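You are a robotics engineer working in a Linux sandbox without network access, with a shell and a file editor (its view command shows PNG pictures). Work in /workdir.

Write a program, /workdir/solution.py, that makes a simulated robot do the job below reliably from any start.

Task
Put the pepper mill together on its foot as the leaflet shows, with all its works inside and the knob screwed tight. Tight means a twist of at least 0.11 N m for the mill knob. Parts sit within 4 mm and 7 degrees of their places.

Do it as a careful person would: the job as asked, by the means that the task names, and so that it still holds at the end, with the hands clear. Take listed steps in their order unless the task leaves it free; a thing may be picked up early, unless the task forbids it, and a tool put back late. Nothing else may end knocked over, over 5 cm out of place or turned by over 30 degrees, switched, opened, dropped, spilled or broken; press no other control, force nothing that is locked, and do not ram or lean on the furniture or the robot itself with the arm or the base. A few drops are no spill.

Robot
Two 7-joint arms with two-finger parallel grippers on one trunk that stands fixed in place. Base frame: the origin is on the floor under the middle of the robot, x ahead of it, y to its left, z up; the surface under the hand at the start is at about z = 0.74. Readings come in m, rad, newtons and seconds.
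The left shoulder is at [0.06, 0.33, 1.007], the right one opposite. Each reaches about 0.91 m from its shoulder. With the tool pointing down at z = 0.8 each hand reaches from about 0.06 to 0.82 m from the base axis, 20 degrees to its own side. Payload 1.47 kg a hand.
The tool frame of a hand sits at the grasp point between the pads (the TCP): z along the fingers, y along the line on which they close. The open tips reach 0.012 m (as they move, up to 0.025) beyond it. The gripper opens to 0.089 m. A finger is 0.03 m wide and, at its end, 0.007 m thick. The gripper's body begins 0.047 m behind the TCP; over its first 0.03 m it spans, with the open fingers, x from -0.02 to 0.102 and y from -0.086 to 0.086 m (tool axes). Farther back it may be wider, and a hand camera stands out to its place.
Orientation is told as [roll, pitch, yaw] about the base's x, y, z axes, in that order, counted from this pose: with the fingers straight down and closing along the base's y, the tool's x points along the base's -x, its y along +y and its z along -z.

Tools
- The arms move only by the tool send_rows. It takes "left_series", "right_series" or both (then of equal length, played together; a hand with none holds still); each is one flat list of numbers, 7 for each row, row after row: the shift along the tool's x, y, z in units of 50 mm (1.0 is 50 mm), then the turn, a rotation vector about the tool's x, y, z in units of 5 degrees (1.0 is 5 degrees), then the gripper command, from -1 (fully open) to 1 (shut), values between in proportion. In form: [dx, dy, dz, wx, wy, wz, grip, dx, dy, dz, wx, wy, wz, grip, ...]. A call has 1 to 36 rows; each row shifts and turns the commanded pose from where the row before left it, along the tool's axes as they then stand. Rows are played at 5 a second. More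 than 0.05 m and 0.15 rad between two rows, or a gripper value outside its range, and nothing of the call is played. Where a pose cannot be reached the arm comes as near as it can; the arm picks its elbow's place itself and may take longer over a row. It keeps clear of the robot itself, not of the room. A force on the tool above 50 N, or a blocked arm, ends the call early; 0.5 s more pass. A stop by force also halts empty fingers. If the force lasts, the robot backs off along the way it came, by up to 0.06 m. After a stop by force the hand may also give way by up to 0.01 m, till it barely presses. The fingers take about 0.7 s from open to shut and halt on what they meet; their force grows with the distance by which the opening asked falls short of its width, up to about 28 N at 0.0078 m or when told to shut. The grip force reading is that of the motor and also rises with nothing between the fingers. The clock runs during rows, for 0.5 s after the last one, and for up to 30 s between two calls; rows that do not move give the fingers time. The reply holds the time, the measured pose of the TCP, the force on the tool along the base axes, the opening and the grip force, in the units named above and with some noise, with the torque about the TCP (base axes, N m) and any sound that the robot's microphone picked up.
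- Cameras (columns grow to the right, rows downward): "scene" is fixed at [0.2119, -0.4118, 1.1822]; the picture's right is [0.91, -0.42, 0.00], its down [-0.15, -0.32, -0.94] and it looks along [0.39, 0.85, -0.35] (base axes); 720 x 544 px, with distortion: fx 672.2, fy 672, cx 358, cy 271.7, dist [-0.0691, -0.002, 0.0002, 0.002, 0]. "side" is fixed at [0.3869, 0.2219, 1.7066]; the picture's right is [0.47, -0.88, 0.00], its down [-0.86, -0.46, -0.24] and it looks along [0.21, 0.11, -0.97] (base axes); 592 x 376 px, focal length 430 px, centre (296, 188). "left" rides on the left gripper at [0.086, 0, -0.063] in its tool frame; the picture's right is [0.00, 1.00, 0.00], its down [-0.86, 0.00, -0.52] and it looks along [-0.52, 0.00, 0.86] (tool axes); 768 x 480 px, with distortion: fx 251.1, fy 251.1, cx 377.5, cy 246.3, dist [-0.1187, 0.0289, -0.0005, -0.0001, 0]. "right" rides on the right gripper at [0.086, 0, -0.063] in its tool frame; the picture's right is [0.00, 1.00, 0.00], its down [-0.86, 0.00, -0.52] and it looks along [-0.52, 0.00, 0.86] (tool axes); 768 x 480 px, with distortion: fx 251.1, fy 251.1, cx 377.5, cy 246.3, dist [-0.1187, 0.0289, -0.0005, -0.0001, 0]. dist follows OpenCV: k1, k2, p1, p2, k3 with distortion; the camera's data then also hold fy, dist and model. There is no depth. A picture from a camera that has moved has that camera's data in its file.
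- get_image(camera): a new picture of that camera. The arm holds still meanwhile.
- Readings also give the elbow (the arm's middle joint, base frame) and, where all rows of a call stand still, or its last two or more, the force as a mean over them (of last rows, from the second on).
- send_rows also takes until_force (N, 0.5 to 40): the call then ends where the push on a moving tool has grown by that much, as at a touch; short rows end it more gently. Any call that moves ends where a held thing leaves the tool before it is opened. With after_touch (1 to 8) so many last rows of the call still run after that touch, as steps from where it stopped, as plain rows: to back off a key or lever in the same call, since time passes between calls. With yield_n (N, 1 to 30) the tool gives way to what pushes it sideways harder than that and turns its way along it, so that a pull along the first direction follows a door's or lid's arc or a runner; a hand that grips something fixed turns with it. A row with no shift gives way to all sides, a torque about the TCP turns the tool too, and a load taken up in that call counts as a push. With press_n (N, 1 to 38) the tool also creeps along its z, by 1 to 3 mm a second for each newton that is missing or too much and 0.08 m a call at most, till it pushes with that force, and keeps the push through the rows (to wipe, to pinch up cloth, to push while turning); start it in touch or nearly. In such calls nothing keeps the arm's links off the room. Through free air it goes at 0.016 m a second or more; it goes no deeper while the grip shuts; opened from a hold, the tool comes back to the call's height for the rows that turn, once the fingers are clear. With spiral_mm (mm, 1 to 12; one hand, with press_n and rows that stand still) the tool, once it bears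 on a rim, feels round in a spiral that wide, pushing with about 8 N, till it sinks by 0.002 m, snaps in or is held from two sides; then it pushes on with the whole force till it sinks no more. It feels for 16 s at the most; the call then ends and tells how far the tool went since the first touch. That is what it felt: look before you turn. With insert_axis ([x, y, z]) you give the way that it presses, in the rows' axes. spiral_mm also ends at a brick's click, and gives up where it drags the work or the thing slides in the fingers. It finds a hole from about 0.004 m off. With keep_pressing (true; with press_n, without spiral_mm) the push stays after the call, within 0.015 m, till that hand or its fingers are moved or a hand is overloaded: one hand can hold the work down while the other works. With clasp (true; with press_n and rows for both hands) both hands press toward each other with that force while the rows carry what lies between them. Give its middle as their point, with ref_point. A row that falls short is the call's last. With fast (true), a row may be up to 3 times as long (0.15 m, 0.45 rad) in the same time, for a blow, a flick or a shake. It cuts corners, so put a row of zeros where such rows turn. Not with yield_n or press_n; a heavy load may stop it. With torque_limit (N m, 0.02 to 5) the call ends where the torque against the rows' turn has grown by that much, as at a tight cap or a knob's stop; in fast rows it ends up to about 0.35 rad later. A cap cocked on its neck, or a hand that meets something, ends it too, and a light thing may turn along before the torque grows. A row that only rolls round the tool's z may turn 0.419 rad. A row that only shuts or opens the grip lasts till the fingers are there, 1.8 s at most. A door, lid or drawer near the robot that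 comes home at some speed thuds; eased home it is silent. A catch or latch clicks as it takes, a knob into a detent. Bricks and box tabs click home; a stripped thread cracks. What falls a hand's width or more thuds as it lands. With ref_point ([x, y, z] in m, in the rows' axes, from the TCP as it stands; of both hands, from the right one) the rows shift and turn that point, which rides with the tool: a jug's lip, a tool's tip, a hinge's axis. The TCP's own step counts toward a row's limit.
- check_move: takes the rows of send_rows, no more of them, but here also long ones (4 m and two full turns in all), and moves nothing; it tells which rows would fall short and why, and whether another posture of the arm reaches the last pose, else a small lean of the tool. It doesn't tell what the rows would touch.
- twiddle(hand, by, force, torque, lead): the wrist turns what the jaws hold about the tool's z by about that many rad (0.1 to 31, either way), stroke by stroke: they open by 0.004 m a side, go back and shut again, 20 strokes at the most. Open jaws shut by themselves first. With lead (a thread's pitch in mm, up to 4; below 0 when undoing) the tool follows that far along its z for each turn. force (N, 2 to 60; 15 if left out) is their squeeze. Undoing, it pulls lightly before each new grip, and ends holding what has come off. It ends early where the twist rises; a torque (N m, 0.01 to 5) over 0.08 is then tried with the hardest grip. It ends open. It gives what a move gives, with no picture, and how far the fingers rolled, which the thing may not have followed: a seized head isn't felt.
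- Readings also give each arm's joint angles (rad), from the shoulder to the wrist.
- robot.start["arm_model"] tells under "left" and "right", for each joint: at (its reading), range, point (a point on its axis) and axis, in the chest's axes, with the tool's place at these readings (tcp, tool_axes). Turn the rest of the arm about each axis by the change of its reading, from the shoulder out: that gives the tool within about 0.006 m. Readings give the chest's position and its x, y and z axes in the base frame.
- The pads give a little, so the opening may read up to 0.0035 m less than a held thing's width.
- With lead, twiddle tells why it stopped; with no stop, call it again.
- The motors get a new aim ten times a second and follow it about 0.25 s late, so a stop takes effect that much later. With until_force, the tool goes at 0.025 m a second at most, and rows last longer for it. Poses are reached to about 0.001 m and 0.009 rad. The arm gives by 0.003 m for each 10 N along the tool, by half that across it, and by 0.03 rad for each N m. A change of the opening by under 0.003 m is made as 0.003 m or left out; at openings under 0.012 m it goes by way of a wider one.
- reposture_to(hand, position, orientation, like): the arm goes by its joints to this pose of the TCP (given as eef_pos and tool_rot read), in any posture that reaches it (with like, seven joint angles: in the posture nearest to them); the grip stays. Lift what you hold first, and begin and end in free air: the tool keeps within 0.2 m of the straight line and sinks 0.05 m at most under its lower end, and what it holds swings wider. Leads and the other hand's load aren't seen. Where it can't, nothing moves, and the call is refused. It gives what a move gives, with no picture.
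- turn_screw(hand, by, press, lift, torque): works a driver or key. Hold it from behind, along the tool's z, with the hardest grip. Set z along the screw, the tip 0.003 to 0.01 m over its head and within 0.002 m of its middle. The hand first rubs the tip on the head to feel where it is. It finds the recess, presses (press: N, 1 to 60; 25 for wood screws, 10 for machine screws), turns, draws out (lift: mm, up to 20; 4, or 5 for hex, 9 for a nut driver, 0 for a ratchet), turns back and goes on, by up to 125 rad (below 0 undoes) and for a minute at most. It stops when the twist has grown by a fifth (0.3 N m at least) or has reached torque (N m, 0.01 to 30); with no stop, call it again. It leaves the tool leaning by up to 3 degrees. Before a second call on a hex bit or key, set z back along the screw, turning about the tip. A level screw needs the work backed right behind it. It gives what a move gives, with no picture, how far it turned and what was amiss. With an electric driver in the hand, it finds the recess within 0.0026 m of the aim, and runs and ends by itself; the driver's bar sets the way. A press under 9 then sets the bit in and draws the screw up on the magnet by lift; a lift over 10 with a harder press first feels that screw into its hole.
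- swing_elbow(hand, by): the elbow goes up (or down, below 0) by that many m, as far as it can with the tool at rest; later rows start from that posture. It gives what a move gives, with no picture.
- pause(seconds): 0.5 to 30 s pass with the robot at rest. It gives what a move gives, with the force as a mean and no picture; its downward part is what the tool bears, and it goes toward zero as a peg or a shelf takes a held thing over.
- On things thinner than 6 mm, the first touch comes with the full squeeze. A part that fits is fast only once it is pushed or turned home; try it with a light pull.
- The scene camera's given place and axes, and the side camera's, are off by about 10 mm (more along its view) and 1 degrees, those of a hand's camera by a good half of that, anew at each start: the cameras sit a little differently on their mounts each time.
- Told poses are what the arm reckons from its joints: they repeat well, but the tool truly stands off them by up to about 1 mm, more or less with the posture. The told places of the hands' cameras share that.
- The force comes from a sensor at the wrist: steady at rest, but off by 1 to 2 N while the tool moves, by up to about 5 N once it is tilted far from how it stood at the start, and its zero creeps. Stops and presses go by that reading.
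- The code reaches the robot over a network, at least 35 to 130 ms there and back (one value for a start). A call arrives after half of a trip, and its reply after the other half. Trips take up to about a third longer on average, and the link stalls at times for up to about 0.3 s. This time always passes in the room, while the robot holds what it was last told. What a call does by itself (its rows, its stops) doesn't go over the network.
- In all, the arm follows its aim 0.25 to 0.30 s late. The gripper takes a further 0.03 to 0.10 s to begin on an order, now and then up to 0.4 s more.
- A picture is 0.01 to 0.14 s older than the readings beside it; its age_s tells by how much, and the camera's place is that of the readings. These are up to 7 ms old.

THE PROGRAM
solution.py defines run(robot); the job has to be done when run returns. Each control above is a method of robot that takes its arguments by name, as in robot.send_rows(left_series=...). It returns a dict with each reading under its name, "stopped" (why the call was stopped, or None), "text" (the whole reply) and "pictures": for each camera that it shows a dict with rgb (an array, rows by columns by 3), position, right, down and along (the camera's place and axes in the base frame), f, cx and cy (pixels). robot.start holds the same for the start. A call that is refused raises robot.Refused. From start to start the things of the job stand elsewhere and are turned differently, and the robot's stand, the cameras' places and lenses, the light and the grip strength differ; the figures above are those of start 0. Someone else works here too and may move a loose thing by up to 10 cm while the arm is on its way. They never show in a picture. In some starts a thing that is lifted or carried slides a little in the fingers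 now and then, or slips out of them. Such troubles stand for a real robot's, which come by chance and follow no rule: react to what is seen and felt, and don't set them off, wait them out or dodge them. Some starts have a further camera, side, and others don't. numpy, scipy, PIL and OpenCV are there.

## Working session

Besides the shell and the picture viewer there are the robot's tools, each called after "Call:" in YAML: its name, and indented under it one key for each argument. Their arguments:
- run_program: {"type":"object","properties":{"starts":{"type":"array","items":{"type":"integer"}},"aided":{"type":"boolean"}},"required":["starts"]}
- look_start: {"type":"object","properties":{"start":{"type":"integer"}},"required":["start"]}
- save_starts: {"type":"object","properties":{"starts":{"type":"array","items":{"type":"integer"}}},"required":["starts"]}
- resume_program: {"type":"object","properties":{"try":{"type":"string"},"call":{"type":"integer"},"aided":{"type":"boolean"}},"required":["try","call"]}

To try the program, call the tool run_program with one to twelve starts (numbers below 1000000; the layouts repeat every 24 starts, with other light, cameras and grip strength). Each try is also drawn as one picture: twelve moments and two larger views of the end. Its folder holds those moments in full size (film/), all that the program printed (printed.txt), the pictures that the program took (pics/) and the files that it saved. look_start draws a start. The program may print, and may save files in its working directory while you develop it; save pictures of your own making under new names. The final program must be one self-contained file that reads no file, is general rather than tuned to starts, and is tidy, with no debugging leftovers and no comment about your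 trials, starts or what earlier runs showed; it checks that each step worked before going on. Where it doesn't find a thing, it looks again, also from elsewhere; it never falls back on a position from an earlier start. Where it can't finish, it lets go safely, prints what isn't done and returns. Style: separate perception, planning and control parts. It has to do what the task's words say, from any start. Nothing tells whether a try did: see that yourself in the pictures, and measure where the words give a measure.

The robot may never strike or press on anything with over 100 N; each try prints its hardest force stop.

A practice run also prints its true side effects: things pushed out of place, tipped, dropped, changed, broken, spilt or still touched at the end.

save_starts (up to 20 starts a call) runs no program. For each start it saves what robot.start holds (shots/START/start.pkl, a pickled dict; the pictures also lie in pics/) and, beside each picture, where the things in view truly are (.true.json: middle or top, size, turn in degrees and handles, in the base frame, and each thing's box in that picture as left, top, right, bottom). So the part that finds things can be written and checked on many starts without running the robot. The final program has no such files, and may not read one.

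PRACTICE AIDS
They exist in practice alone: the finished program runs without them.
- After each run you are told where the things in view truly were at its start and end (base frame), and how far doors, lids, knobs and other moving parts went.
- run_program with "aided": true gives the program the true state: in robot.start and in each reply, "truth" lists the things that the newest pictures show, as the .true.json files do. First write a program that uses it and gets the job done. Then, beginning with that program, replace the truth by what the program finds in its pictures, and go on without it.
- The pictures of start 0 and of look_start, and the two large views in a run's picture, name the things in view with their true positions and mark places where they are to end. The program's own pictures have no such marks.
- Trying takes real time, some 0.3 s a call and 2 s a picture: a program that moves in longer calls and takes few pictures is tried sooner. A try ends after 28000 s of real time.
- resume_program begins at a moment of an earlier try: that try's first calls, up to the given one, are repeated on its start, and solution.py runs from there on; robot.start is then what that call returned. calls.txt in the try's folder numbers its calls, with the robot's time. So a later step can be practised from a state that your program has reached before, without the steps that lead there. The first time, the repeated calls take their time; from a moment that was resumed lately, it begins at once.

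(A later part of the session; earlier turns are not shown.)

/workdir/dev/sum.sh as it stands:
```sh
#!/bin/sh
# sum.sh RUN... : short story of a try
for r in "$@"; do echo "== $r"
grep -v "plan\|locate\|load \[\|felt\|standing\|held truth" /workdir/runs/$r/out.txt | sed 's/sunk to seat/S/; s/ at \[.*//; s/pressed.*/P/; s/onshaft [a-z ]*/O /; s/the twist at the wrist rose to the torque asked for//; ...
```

Call:
run_program:
  starts: [114,115,116,117,118,119,120,121]

```text
start 114: the program ran to its end; ended at 773 s after 281 calls; force stops 0; side effects: none; picture: runs/025_start114/film.png
truly, at the start (base frame, m): mill foot middle [0.699, 0.072, 0.827], turned -135.0 degrees; ring burr middle [0.648, 0.22, 0.749], turned -102.0 degrees; mill spring middle [0.739, 0.434, 0.748], turned 102.0 degrees; shaft guide middle [0.867, 0.061, 0.744], turned -136.0 degrees; maple band middle [0.584, 0.485, 0.746], turned -64.0 degrees; mill barrel middle [0.744, 0.277, 0.775], turned -126.0 degrees; mill collar middle [0.652, 0.307, 0.748], turned -47.0 degrees; drive disc middle [0.562, 0.132, 0.744], turned 6.0 degrees; mill head middle [0.736, 0.552, 0.759], turned 53.0 degrees; brass spacer middle [0.606, 0.137, 0.744], turned -75.0 degrees; mill knob middle [0.652, 0.393, 0.75], turned -8.0 degrees; cork collar middle [0.58, -0.068, 0.744], turned -90.0 degrees; clamp knob middle [0.555, -0.16, 0.749], turned -90.0 degrees; clamp knob middle [0.555, -0.226, 0.749], turned -90.0 degrees; rim pad middle [0.73, -0.078, 0.744], turned -90.0 degrees; tea light holder middle [0.61, 0.717, 0.749], turned -90.0 degrees
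truly, at the end (base frame, m): mill foot middle [0.53, 0.247, 0.827], turned -95.0 degrees; ring burr middle [0.53, 0.246, 0.769], turned -79.0 degrees; shaft guide middle [0.531, 0.246, 0.794], turned -32.0 degrees; maple band middle [0.53, 0.246, 0.776], turned -123.0 degrees; mill barrel middle [0.53, 0.246, 0.817], turned -44.0 degrees; mill collar middle [0.531, 0.246, 0.854], turned -17.0 degrees; drive disc middle [0.53, 0.246, 0.866], turned -16.0 degrees; mill head middle [0.529, 0.247, 0.881], turned -48.0 degrees; brass spacer middle [0.53, 0.247, 0.904], turned -57.0 degrees; mill knob middle [0.53, 0.247, 0.918], turned -11.0 degrees; small tenoned bowl middle [0.595, -0.681, 0.77], turned -90.0 degrees; pepper mill leaflet middle [0.881, 0.355, 0.887], turned -91.0 degrees; cork collar middle [0.58, -0.068, 0.744], turned -90.0 degrees
truly, parts that move: gift box inner wall turns from 90 (shut) to 0 (open) degrees: 0 at the start, 0 to 0 on the way, 0 at the end; gift box wall top turns from 90 (shut) to 0 (open) degrees: -0 at the start, -0 to -0 on the way, -0 at the end

start 115: the program ran to its end; ended at 2518 s after 1110 calls; force stops 0; side effects: none; picture: runs/025_start115/film.png
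truly, at the start (base frame, m): mill foot middle [0.71, 0.327, 0.827], turned -7.0 degrees; ring burr middle [0.562, -0.014, 0.749], turned 157.0 degrees; mill spring middle [0.648, 0.099, 0.748], turned 75.0 degrees; shaft guide middle [0.569, 0.273, 0.744], turned -128.0 degrees; maple band middle [0.697, 0.56, 0.746], turned 145.0 degrees; mill barrel middle [0.708, 0.224, 0.775], turned 76.0 degrees; mill collar middle [0.562, 0.571, 0.748], turned 24.0 degrees; drive disc middle [0.577, 0.481, 0.744], turned 172.0 degrees; mill head middle [0.697, 0.426, 0.759], turned 68.0 degrees; brass spacer middle [0.771, 0.255, 0.744], turned 115.0 degrees; mill knob middle [0.603, 0.166, 0.75], turned -105.0 degrees; cork collar middle [0.58, -0.118, 0.744], turned -90.0 degrees; clamp knob middle [0.555, -0.21, 0.749], turned -90.0 degrees; tea light holder middle [0.61, 0.667, 0.749], turned -90.0 degrees
truly, at the end (base frame, m): mill foot middle [0.536, 0.216, 0.827], turned -26.0 degrees; ring burr middle [0.536, 0.216, 0.769], turned 123.0 degrees; mill spring middle [0.536, 0.216, 0.782], turned -3.0 degrees; shaft guide middle [0.536, 0.217, 0.794], turned -144.0 degrees; maple band middle [0.536, 0.216, 0.776], turned 103.0 degrees; mill barrel middle [0.536, 0.218, 0.817], turned 34.0 degrees; mill collar middle [0.536, 0.218, 0.854], turned -53.0 degrees; drive disc middle [0.536, 0.217, 0.866], turned 70.0 degrees; mill head middle [0.536, 0.217, 0.881], turned 157.0 degrees; brass spacer middle [0.536, 0.217, 0.904], turned 7.0 degrees; mill knob middle [0.536, 0.216, 0.918], turned -89.0 degrees; pepper mill leaflet middle [0.87, 0.296, 0.887], turned -88.0 degrees; small tenoned bowl middle [0.595, -0.731, 0.77], turned -90.0 degrees; cork collar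 middle [0.58, -0.118, 0.744], turned -90.0 degrees
truly, parts that move: gift box inner wall turns from 90 (shut) to 0 (open) degrees: 0 at the start, 0 to 0 on the way, 0 at the end; gift box wall top turns from 90 (shut) to 0 (open) degrees: -0 at the start, -0 to -0 on the way, -0 at the end; gift box front wall turns from 90 (shut) to 0 (open) degrees: -0 at the start, -0 to -0 on the way, -0 at the end; gift box left front ear turns from 90 (shut) to 0 (open) degrees: -0 at the start, -0 to -0 on the way, -0 at the end
Setback: what the left hand held has slipped out of it.
Setback: what the left hand held has slipped out of it.
Setback: what the left hand held has slipped out of it.
Setback: the hand cannot get at the head.
Setback: the hand cannot get at the head.
Setback: what the left hand held has slipped out of it.
Setback: what the left hand held has slipped out of it.
Setback: what the left hand held has slipped out of it.

start 116: the program ran to its end; ended at 763 s after 282 calls; force stops 0; side effects: none; picture: runs/025_start116/film.png
truly, at the start (base frame, m): mill foot middle [0.659, 0.429, 0.827], turned 148.0 degrees; ring burr middle [0.709, 0.161, 0.749], turned -155.0 degrees; mill spring middle [0.677, -0.033, 0.748], turned 64.0 degrees; shaft guide middle [0.679, 0.348, 0.744], turned -97.0 degrees; maple band middle [0.69, 0.577, 0.746], turned 151.0 degrees; mill barrel middle [0.551, 0.085, 0.775], turned -13.0 degrees; mill collar middle [0.748, 0.474, 0.748], turned 22.0 degrees; drive disc middle [0.699, 0.052, 0.744], turned -35.0 degrees; mill head middle [0.614, 0.176, 0.759], turned 99.0 degrees; brass spacer middle [0.635, 0.246, 0.744], turned 8.0 degrees; mill knob middle [0.761, 0.318, 0.75],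 turned 119.0 degrees; tea light holder middle [0.61, 0.667, 0.749], turned -90.0 degrees; cork collar middle [0.58, -0.118, 0.744], turned -90.0 degrees; clamp knob middle [0.555, -0.21, 0.749], turned -90.0 degrees; tea light holder middle [0.72, 0.667, 0.749], turned -90.0 degrees
truly, at the end (base frame, m): mill foot middle [0.525, 0.284, 0.827], turned 179.0 degrees; ring burr middle [0.525, 0.284, 0.769], turned -151.0 degrees; mill spring middle [0.526, 0.283, 0.782], turned 113.0 degrees; shaft guide middle [0.526, 0.284, 0.794], turned -88.0 degrees; maple band middle [0.526, 0.283, 0.776], turned 129.0 degrees; mill barrel middle [0.526, 0.283, 0.817], turned -55.0 degrees; mill collar middle [0.526, 0.284, 0.854], turned 86.0 degrees; drive disc middle [0.525, 0.284, 0.866], turned -21.0 degrees; mill head middle [0.526, 0.284, 0.881], turned 54.0 degrees; brass spacer middle [0.526, 0.284, 0.904], turned -5.0 degrees; mill knob middle [0.525, 0.284, 0.918], turned 37.0 degrees; pepper mill leaflet middle [0.868, 0.207, 0.887], turned -94.0 degrees; small tenoned bowl middle [0.595, -0.731, 0.77], turned -90.0 degrees
truly, parts that move: gift box inner wall turns from 90 (shut) to 0 (open) degrees: 0 at the start, 0 to 0 on the way, 0 at the end; gift box wall top turns from 90 (shut) to 0 (open) degrees: -0 at the start, -0 to -0 on the way, -0 at the end; gift box front wall turns from 90 (shut) to 0 (open) degrees: -0 at the start, -0 to -0 on the way, -0 at the end

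start 117: the program ran to its end; ended at 795 s after 306 calls; force stops 0; side effects: none; picture: runs/025_start117/film.png
truly, at the start (base frame, m): mill foot middle [0.708, 0.398, 0.827], turned -68.0 degrees; ring burr middle [0.673, 0.552, 0.749], turned 105.0 degrees; mill spring middle [0.498, 0.351, 0.748], turned 167.0 degrees; shaft guide middle [0.554, 0.232, 0.744], turned 101.0 degrees; maple band middle [0.569, 0.372, 0.746], turned -173.0 degrees; mill barrel middle [0.609, 0.066, 0.775], turned 162.0 degrees; mill collar middle [0.64, 0.191, 0.748], turned -29.0 degrees; drive disc middle [0.644, 0.325, 0.744], turned -173.0 degrees; mill head middle [0.608, 0.471, 0.759], turned 59.0 degrees; brass spacer middle [0.72, 0.243, 0.744], turned -73.0 degrees; mill knob middle [0.775, 0.277, 0.75], turned -92.0 degrees; cork collar middle [0.58, -0.118, 0.744], turned -90.0 degrees; clamp knob middle [0.555, -0.21, 0.749], turned -90.0 degrees; clamp knob middle [0.555, -0.276, 0.749], turned -90.0 degrees; rim pad middle [0.73, -0.128, 0.744], turned -90.0 degrees
truly, at the end (base frame, m): mill foot middle [0.53, 0.165, 0.827], turned -26.0 degrees; ring burr middle [0.53, 0.165, 0.769], turned 43.0 degrees; shaft guide middle [0.531, 0.165, 0.794], turned 92.0 degrees; maple band middle [0.53, 0.165, 0.776], turned 122.0 degrees; mill barrel middle [0.531, 0.165, 0.817], turned 97.0 degrees; mill collar middle [0.531, 0.165, 0.854], turned -66.0 degrees; drive disc middle [0.53, 0.165, 0.866], turned 126.0 degrees; mill head middle [0.53, 0.165, 0.881], turned 34.0 degrees; brass spacer middle [0.53, 0.165, 0.904], turned -26.0 degrees; mill knob middle [0.53, 0.165, 0.918], turned -121.0 degrees; cork collar middle [0.58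, -0.118, 0.744], turned -90.0 degrees; pepper mill leaflet middle [0.882, 0.292, 0.887], turned -90.0 degrees; small tenoned bowl middle [0.595, -0.731, 0.77], turned -90.0 degrees; rim pad middle [0.73, -0.128, 0.744], turned -90.0 degrees
truly, parts that move: gift box inner wall turns from 90 (shut) to 0 (open) degrees: 0 at the start, 0 to 0 on the way, 0 at the end; gift box wall top turns from 90 (shut) to 0 (open) degrees: -0 at the start, -0 to -0 on the way, -0 at the end; gift box front wall turns from 90 (shut) to 0 (open) degrees: -0 at the start, -0 to -0 on the way, -0 at the end

start 118: the program ran to its end; ended at 804 s after 314 calls; force stops 0; side effects: none; picture: runs/025_start118/film.png
truly, at the start (base frame, m): mill foot middle [0.594, 0.154, 0.827], turned -146.0 degrees; ring burr middle [0.691, 0.109, 0.749], turned -77.0 degrees; mill spring middle [0.749, 0.062, 0.748], turned -8.0 degrees; shaft guide middle [0.581, -0.029, 0.744], turned -17.0 degrees; maple band middle [0.636, 0.482, 0.746], turned 13.0 degrees; mill barrel middle [0.756, 0.134, 0.775], turned 82.0 degrees; mill collar middle [0.527, 0.257, 0.748], turned -31.0 degrees; drive disc middle [0.658, 0.3, 0.744], turned 95.0 degrees; mill head middle [0.744, 0.425, 0.759], turned 92.0 degrees; brass spacer middle [0.771, -0.002, 0.744], turned -111.0 degrees; mill knob middle [0.699, 0.252, 0.75], turned -145.0 degrees; cork collar middle [0.58, -0.118, 0.744], turned -90.0 degrees; clamp knob middle [0.555, -0.21, 0.749], turned -90.0 degrees; rim pad middle [0.73, -0.128, 0.744], turned -90.0 degrees; clamp knob middle [0.555, -0.276, 0.749], turned -90.0 degrees; tea light holder middle [0.61, 0.667, 0.749], turned -90.0 degrees
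truly, at the end (base frame, m): mill foot middle [0.596, 0.211, 0.827], turned -161.0 degrees; ring burr middle [0.597, 0.212, 0.769], turned -46.0 degrees; mill spring middle [0.595, 0.211, 0.782], turned 40.0 degrees; maple band middle [0.596, 0.212, 0.776], turned -11.0 degrees; mill barrel middle [0.596, 0.213, 0.817], turned 8.0 degrees; mill collar middle [0.596, 0.214, 0.854], turned -42.0 degrees; drive disc middle [0.596, 0.212, 0.866], turned 108.0 degrees; mill head middle [0.596, 0.212, 0.881], turned 45.0 degrees; brass spacer middle [0.596, 0.211, 0.904], turned -174.0 degrees; mill knob middle [0.596, 0.211, 0.918], turned -61.0 degrees; pepper mill leaflet middle [0.883, 0.292, 0.887], turned -90.0 degrees; small tenoned bowl middle [0.595, -0.731, 0.77], turned -90.0 degrees; cork collar middle [0.58, -0.118, 0.744], turned -90.0 degrees
truly, parts that move: gift box inner wall turns from 90 (shut) to 0 (open) degrees: 0 at the start, 0 to 0 on the way, 0 at the end; gift box wall top turns from 90 (shut) to 0 (open) degrees: -0 at the start, -0 to -0 on the way, -0 at the end
Setback: what is between the fingers is not as wide as the brass spacer.

start 119: the program ran to its end; ended at 780 s after 303 calls; force stops 0; side effects: none; picture: runs/025_start119/film.png
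truly, at the start (base frame, m): mill foot middle [0.672, 0.026, 0.827], turned -22.0 degrees; ring burr middle [0.676, 0.39, 0.749], turned 29.0 degrees; mill spring middle [0.66, 0.483, 0.748], turned -54.0 degrees; shaft guide middle [0.532, 0.065, 0.744], turned -57.0 degrees; maple band middle [0.59, 0.503, 0.746], turned 45.0 degrees; mill barrel middle [0.601, 0.326, 0.775], turned 92.0 degrees; mill collar middle [0.562, 0.241, 0.748], turned 82.0 degrees; drive disc middle [0.696, 0.268, 0.744], turned -79.0 degrees; mill head middle [0.753, 0.556, 0.759], turned -91.0 degrees; brass spacer middle [0.615, 0.166, 0.744], turned 63.0 degrees; mill knob middle [0.772, 0.274, 0.75], turned -71.0 degrees; cork collar middle [0.58, -0.118, 0.744], turned -90.0 degrees; tea light holder middle [0.61, 0.667, 0.749], turned -90.0 degrees; clamp knob middle [0.555, -0.21, 0.749], turned -90.0 degrees
truly, at the end (base frame, m): mill foot middle [0.525, 0.141, 0.827], turned -37.0 degrees; ring burr middle [0.525, 0.14, 0.769], turned -75.0 degrees; mill spring middle [0.526, 0.14, 0.782], turned -151.0 degrees; shaft guide middle [0.526, 0.14, 0.794], turned -62.0 degrees; maple band middle [0.525, 0.14, 0.776], turned 114.0 degrees; mill barrel middle [0.526, 0.14, 0.817], turned 79.0 degrees; mill collar middle [0.527, 0.141, 0.854], turned 40.0 degrees; drive disc middle [0.526, 0.141, 0.866], turned -137.0 degrees; mill head middle [0.525, 0.14, 0.881], turned -82.0 degrees; brass spacer middle [0.525, 0.141, 0.904], turned 67.0 degrees; mill knob middle [0.525, 0.141, 0.918], turned -17.0 degrees; cork collar middle [0.58, -0.118, 0.744], turned -90.0 degrees; small tenoned bowl middle [0.595, -0.731, 0.77], turned -90.0 degrees; pepper mill leaflet middle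 [0.882, 0.292, 0.887], turned -90.0 degrees; rim pad middle [0.73, -0.128, 0.744], turned -90.0 degrees; clamp knob middle [0.555, -0.21, 0.749], turned -90.0 degrees
truly, parts that move: gift box inner wall turns from 90 (shut) to 0 (open) degrees: 0 at the start, 0 to 0 on the way, 0 at the end; gift box wall top turns from 90 (shut) to 0 (open) degrees: -0 at the start, -0 to -0 on the way, -0 at the end; gift box left front ear turns from 90 (shut) to 0 (open) degrees: -0 at the start, -0 to -0 on the way, -0 at the end; gift box right front ear turns from 90 (shut) to 0 (open) degrees: -0 at the start, -0 to -0 on the way, -0 at the end

start 120: the program ran to its end; ended at 780 s after 302 calls; force stops 0; side effects: none; picture: runs/025_start120/film.png
truly, at the start (base frame, m): mill foot middle [0.503, 0.34, 0.827], turned -74.0 degrees; ring burr middle [0.756, 0.231, 0.749], turned -83.0 degrees; mill spring middle [0.672, 0.323, 0.748], turned -67.0 degrees; shaft guide middle [0.571, 0.276, 0.744], turned 179.0 degrees; maple band middle [0.747, 0.375, 0.746], turned 28.0 degrees; mill barrel middle [0.542, 0.134, 0.775], turned -126.0 degrees; mill collar middle [0.635, 0.074, 0.748], turned -151.0 degrees; drive disc middle [0.624, 0.305, 0.744], turned -75.0 degrees; mill head middle [0.633, 0.518, 0.759], turned -94.0 degrees; brass spacer middle [0.686, 0.256, 0.744], turned 31.0 degrees; mill knob middle [0.648, 0.187, 0.75], turned 121.0 degrees; cork collar middle [0.58, -0.118, 0.744], turned -90.0 degrees; clamp knob middle [0.555, -0.21, 0.749], turned -90.0 degrees; tea light holder middle [0.61, 0.667, 0.749], turned -90.0 degrees
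truly, at the end (base frame, m): mill foot middle [0.534, 0.226, 0.827], turned -69.0 degrees; ring burr middle [0.534, 0.226, 0.769], turned -107.0 degrees; mill spring middle [0.535, 0.227, 0.782], turned -136.0 degrees; shaft guide middle [0.534, 0.226, 0.794], turned -179.0 degrees; maple band middle [0.534, 0.226, 0.776], turned -8.0 degrees; mill barrel middle [0.535, 0.227, 0.817], turned -136.0 degrees; mill collar middle [0.535, 0.227, 0.854], turned -170.0 degrees; drive disc middle [0.534, 0.226, 0.866], turned -76.0 degrees; mill head middle [0.534, 0.226, 0.881], turned -153.0 degrees; brass spacer middle [0.534, 0.226, 0.904], turned -14.0 degrees; mill knob middle [0.534, 0.226, 0.918], turned -66.0 degrees; pepper mill leaflet middle [0.872, 0.294, 0.887], turned -90.0 degrees; small tenoned bowl middle [0.595, -0.731, 0.77], turned -90.0 degrees; cork collar middle [0.58, -0.118, 0.744], turned -90.0 degrees
truly, parts that move: gift box inner wall turns from 90 (shut) to 0 (open) degrees: 0 at the start, 0 to 0 on the way, 0 at the end; gift box wall top turns from 90 (shut) to 0 (open) degrees: -0 at the start, -0 to -0 on the way, -0 at the end; gift box front wall turns from 90 (shut) to 0 (open) degrees: -0 at the start, -0 to -0 on the way, -0 at the end
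Setback: the head is not where it was.

start 121: the program ran to its end; ended at 721 s after 266 calls; force stops 0; side effects: none; picture: runs/025_start121/film.png
truly, at the start (base frame, m): mill foot middle [0.532, 0.23, 0.827], turned 71.0 degrees; ring burr middle [0.722, 0.358, 0.749], turned -155.0 degrees; mill spring middle [0.59, 0.011, 0.748], turned 41.0 degrees; shaft guide middle [0.58, 0.08, 0.744], turned 31.0 degrees; maple band middle [0.626, 0.288, 0.746], turned -43.0 degrees; mill barrel middle [0.529, -0.015, 0.775], turned 94.0 degrees; mill collar middle [0.537, 0.335, 0.748], turned -92.0 degrees; drive disc middle [0.664, 0.161, 0.744], turned -91.0 degrees; mill head middle [0.574, 0.435, 0.759], turned -138.0 degrees; brass spacer middle [0.729, 0.134, 0.744], turned 134.0 degrees; mill knob middle [0.712, 0.589, 0.75], turned -117.0 degrees; cork collar middle [0.58, -0.118, 0.744], turned -90.0 degrees; clamp knob middle [0.555, -0.21, 0.749], turned -90.0 degrees; clamp knob middle [0.555, -0.276, 0.749], turned -90.0 degrees
truly, at the end (base frame, m): mill foot middle [0.532, 0.231, 0.827], turned 56.0 degrees; ring burr middle [0.532, 0.232, 0.769], turned -105.0 degrees; mill spring middle [0.533, 0.232, 0.782], turned 45.0 degrees; shaft guide middle [0.532, 0.232, 0.794], turned -9.0 degrees; maple band middle [0.532, 0.232, 0.776], turned -56.0 degrees; mill barrel middle [0.532, 0.233, 0.817], turned 103.0 degrees; mill collar middle [0.532, 0.234, 0.854], turned -129.0 degrees; drive disc middle [0.532, 0.232, 0.866], turned -120.0 degrees; mill head middle [0.532, 0.232, 0.881], turned -166.0 degrees; brass spacer middle [0.532, 0.232, 0.904], turned -177.0 degrees; mill knob middle [0.532, 0.231,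 0.918], turned 103.0 degrees; pepper mill leaflet middle [0.83, 0.314, 0.887], turned -91.0 degrees; small tenoned bowl middle [0.595, -0.731, 0.77], turned -90.0 degrees; cork collar middle [0.58, -0.118, 0.744], turned -90.0 degrees
truly, parts that move: gift box inner wall turns from 90 (shut) to 0 (open) degrees: 0 at the start, 0 to 0 on the way, 0 at the end; gift box wall top turns from 90 (shut) to 0 (open) degrees: -0 at the start, -0 to -0 on the way, -0 at the end; gift box front wall turns from 90 (shut) to 0 (open) degrees: -0 at the start, -0 to -0 on the way, -0 at the end
```

```bash
cd /workdir && cp solution.py /tmp/sol_025.py && sh dev/sum.sh 025_start115 025_start118 025_start114 | cut -c1-330; for s in 116 117 119 120 121; do sh dev/sum.sh 025_start$s | grep -E "==|S.*S|twiddle|TROUB" | cut -c1-330; done
```

```text
== 025_start115

[16] survey 7 True fitted 0 []
[16] take foot set_down foot
[31] take ring burr
[41] TROUBLE what the left hand held has slipped out of it
[61] survey 7 True fitted 0 [('ring burr', ([560., -11., 748.]), 0)] LIE ring burr 4 [560. -10. 749.] 0 0.57
[69] take ring burr S + 10.55 P O -0.18 0.36
[93] take spring S + -6.18 O -0.74 0.45
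[116] take shaft guide S + 0.7 O 0.13 0.54
[139] take maple band
[151] TROUBLE what the left hand held has slipped out of it
[171] survey 7 True fitted 3 [('maple band', ([548., 299., 745.]), 0)] LIE maple band 4 [548. 300. 745.] 0 0.51
[179] take maple band S + 30.54 P S + 3.75 P O 0.29 0.39
[204] take barrel S + -0.23 O 0.11 0.48
[227] take collar S + 1.55 O 0.24 0.52
[249] take drive disc S + 52.88 P S + 52.76 P S + 52.67 P S + 52.22 P S + 0.42 O 0.61 0.61
[286] take head
[297] TROUBLE what the left hand held has slipped out of it
[317] survey 7 True fitted 7 [('head', ([635., 488., 758.]), 0)] LIE head 4 [635. 487. 759.] 180 0.54
[325] take head set_down head
[354] survey 7 True fitted 7 [('head', ([578., 531., 758.]), 0)] LIE head 4 [578. 530. 759.] 180 0.54
[362] take head set_down head
[392] survey 7 True fitted 7 [('head', ([579., 491., 758.]), 0)] LIE head 4 [579. 491. 759.] 180 0.56
[400] take head set_down head
[429] survey 7 True fitted 7 [('head', ([526., 607., 758.]), 0)] LIE head 4 [528. 605. 758.] 180 0.54
[437] take head set_down head
[468] survey 7 True fitted 7 [('head', ([544., 480., 758.]), 0)] LIE head 4 [545. 481. 758.] 180 0.56
[476] take head set_down head
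[507] survey 7 True fitted 7 [('head', ([654., 412., 758.]), 0)] LIE head 4 [652. 414. 758.] 180 0.51
[515] take head set_down head
[546] survey 7 True fitted 7 [('head', ([611., 388., 758.]), 0)]
[546] TROUBLE the hand cannot get at the head
[562] survey 7 True fitted 7 [('head', ([611., 386., 758.]), 0)] LIE head 4 [611. 389. 759.] 180 0.55
[570] take head set_down head
[599] survey 7 True fitted 7 [('head', ([576., 477., 758.]), 0)] LIE head 4 [576. 477. 759.] 180 0.56
[607] take head set_down head
[636] survey 7 True fitted 7 [('head', ([614., 596., 758.]), 0)] LIE head 4 [614. 594. 758.] 180 0.54
[644] take head set_down head
[675] survey 7 True fitted 7 [('head', ([576., 511., 758.]), 0)] LIE head 4 [576. 511. 759.] 180 0.52
[683] take head set_down head
[712] survey 7 True fitted 7 [('head', ([685., 539., 758.]), 0)] LIE head 4 [684. 538. 759.] 180 0.56
[720] take head set_down head
[749] survey 7 True fitted 7 [('head', ([637., 470., 758.]), 0)] LIE head 4 [636. 470. 759.] 180 0.53
[757] take head set_down head O -0.59 0.05
[786] survey 7 True fitted 7 [('head', ([588., 581., 758.]), 180)]
[786] TROUBLE the hand cannot get at the head O -0.68 0.06
[804] survey 7 True fitted 7 [('head', ([587., 581., 758.]), 180)] LIE head 4 [587. 581. 759.] 180 0.56
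[812] take head set_down head
[843] survey 7 True fitted 7 [('head', ([607., 462., 758.]), 0)] LIE head 4 [607. 462. 758.] 180 0.53
[851] take head
[861] TROUBLE what the left hand held has slipped out of it
[881] survey 7 True fitted 7 [('head', ([628., 449., 758.]), 0)] LIE head 4 [628. 450. 759.] 180 0.57
[889] take head set_down head
[918] survey 7 True fitted 7 [('head', ([571., 495., 758.]), 0)] LIE head 4 [571. 496. 759.] 180 0.54
[926] take head set_down head
[937] TROUBLE what the left hand held has slipped out of it
[957] survey 7 True fitted 7 [('head', ([643., 576., 758.]), 0)] LIE head 4 [642. 576. 759.] 0 0.66
[965] take head
[976] TROUBLE what the left hand held has slipped out of it
[996] survey 7 True fitted 7 [('head', ([698., 514., 758.]), 0)] LIE head 4 [697. 514. 759.] 0 0.65
[1004] take head S + 1.05 O 2.41 0.58
[1025] take brass spacer S + 15.5 P S + 14.7 P S + 14.52 P S + 14.44 P S + 13.61 P O -0.92 0.51
[1065] take knob P P P P O 5.85 0.43 twiddle (False, 20.246) None [] twiddle (True, 11.694) [] twiddle (True, 0.209) [] O -0.16 0.39 cpu 229.24 calls 1110
== 025_start118

[16] survey 7 True fitted 0 []
[16] take foot set_down foot
[30] take ring burr S + 0.57 O -0.36 0.3
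[54] take spring S + -0.56 O -0.91 0.36
[77] take shaft guide S + 0.42 O 0.24 0.56
[101] take maple band S + 0.4 O 0.05 0.51
[124] take barrel S + 19.78 P O -0.26 0.6
[147] take collar S + 1.18 O 0.35 0.56
[169] take drive disc S + 50.75 P S + -0.05 O 0.18 0.54
[191] take head S + -0.12 O 0.19 0.64
[213] take brass spacer
[221] TROUBLE what is between the fingers is not as wide as the brass spacer
[241] survey 7 True fitted 8 [('brass spacer', ([772., -1., 744.]), 0)] LIE brass spacer 4 [772. -1. 744.] 0 0.65
[249] take brass spacer S + 13.45 P O -0.52 0.49
[269] take knob P P P P O 5.94 0.42 twiddle (False, 17.279) None [] twiddle (True, 14.818) [] twiddle (True, 0.017) [] O -0.36 0.47 cpu 25.32 calls 314
== 025_start114

[16] survey 7 True fitted 0 []
[16] take foot set_down foot
[31] take ring burr S + 0.47 O 0.13 0.37
[55] take spring S + -0.52 O -0.19 0.44
[78] take shaft guide S + 0.05 O 0.15 0.6
[102] take maple band S + 7.78 P O 0.34 0.44
[126] take barrel S + 0.58 O 0.06 0.6
[149] take collar S + 0.29 O -0.0 0.62
[171] take drive disc S + 51.96 P S + 0.46 O 0.42 0.67
[193] take head S + 0.91 O -0.42 0.6
[216] take brass spacer S + 13.17 P O -0.09 0.65
[236] take knob P P P P O 3.1 0.4 twiddle (False, 17.104) None [] twiddle (True, 14.818) [] twiddle (True, 0.017) [] O -0.07 0.46 cpu 22.16 calls 281
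== 025_start116
[124] take barrel S + 17.07 P S + 1.38 O -0.23 0.52
[236] take knob P P P P O 5.92 0.34 twiddle (False, 20.246) None [] twiddle (True, 11.694) [] twiddle (True, 0.017) [] O 2.5 0.46 cpu 22.3 calls 282
== 025_start117
[103] take maple band S + 27.13 P S + 0.33 O 0.06 0.42
[172] take drive disc S + 51.29 P S + -0.21 O 0.05 0.52
[261] take knob P P P P O 3.17 0.37 twiddle (False, 20.246) None [] twiddle (True, 11.694) [] twiddle (True, 0.017) [] O -0.2 0.44 cpu 27.37 calls 306
== 025_start119
[55] take spring S + 141.36 P S + 0.36 O 0.26 0.46
[171] take drive disc S + 50.93 P S + -0.37 O 0.14 0.64
[259] take knob P P P P O 5.97 0.37 twiddle (False, 20.246) None [] twiddle (True, 11.676) [] twiddle (True, 0.017) [] O -0.1 0.32 cpu 26.44 calls 303
== 025_start120
[170] take drive disc S + 51.57 P S + 0.38 O 0.34 0.64
[195] TROUBLE the head is not where it was
[256] take knob P P P P O 5.74 0.42 twiddle (False, 17.104) None [] twiddle (True, 14.818) [] twiddle (True, 0.017) [] O -0.21 0.43 cpu 24.1 calls 302
== 025_start121
[154] take drive disc S + 52.24 P S + 0.64 O 0.6 0.56
[220] take knob P P P P O 5.85 0.38 twiddle (False, 20.246) None [] twiddle (True, 11.694) [] twiddle (True, 0.017) [] O -0.24 0.48 cpu 20.93 calls 266
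```

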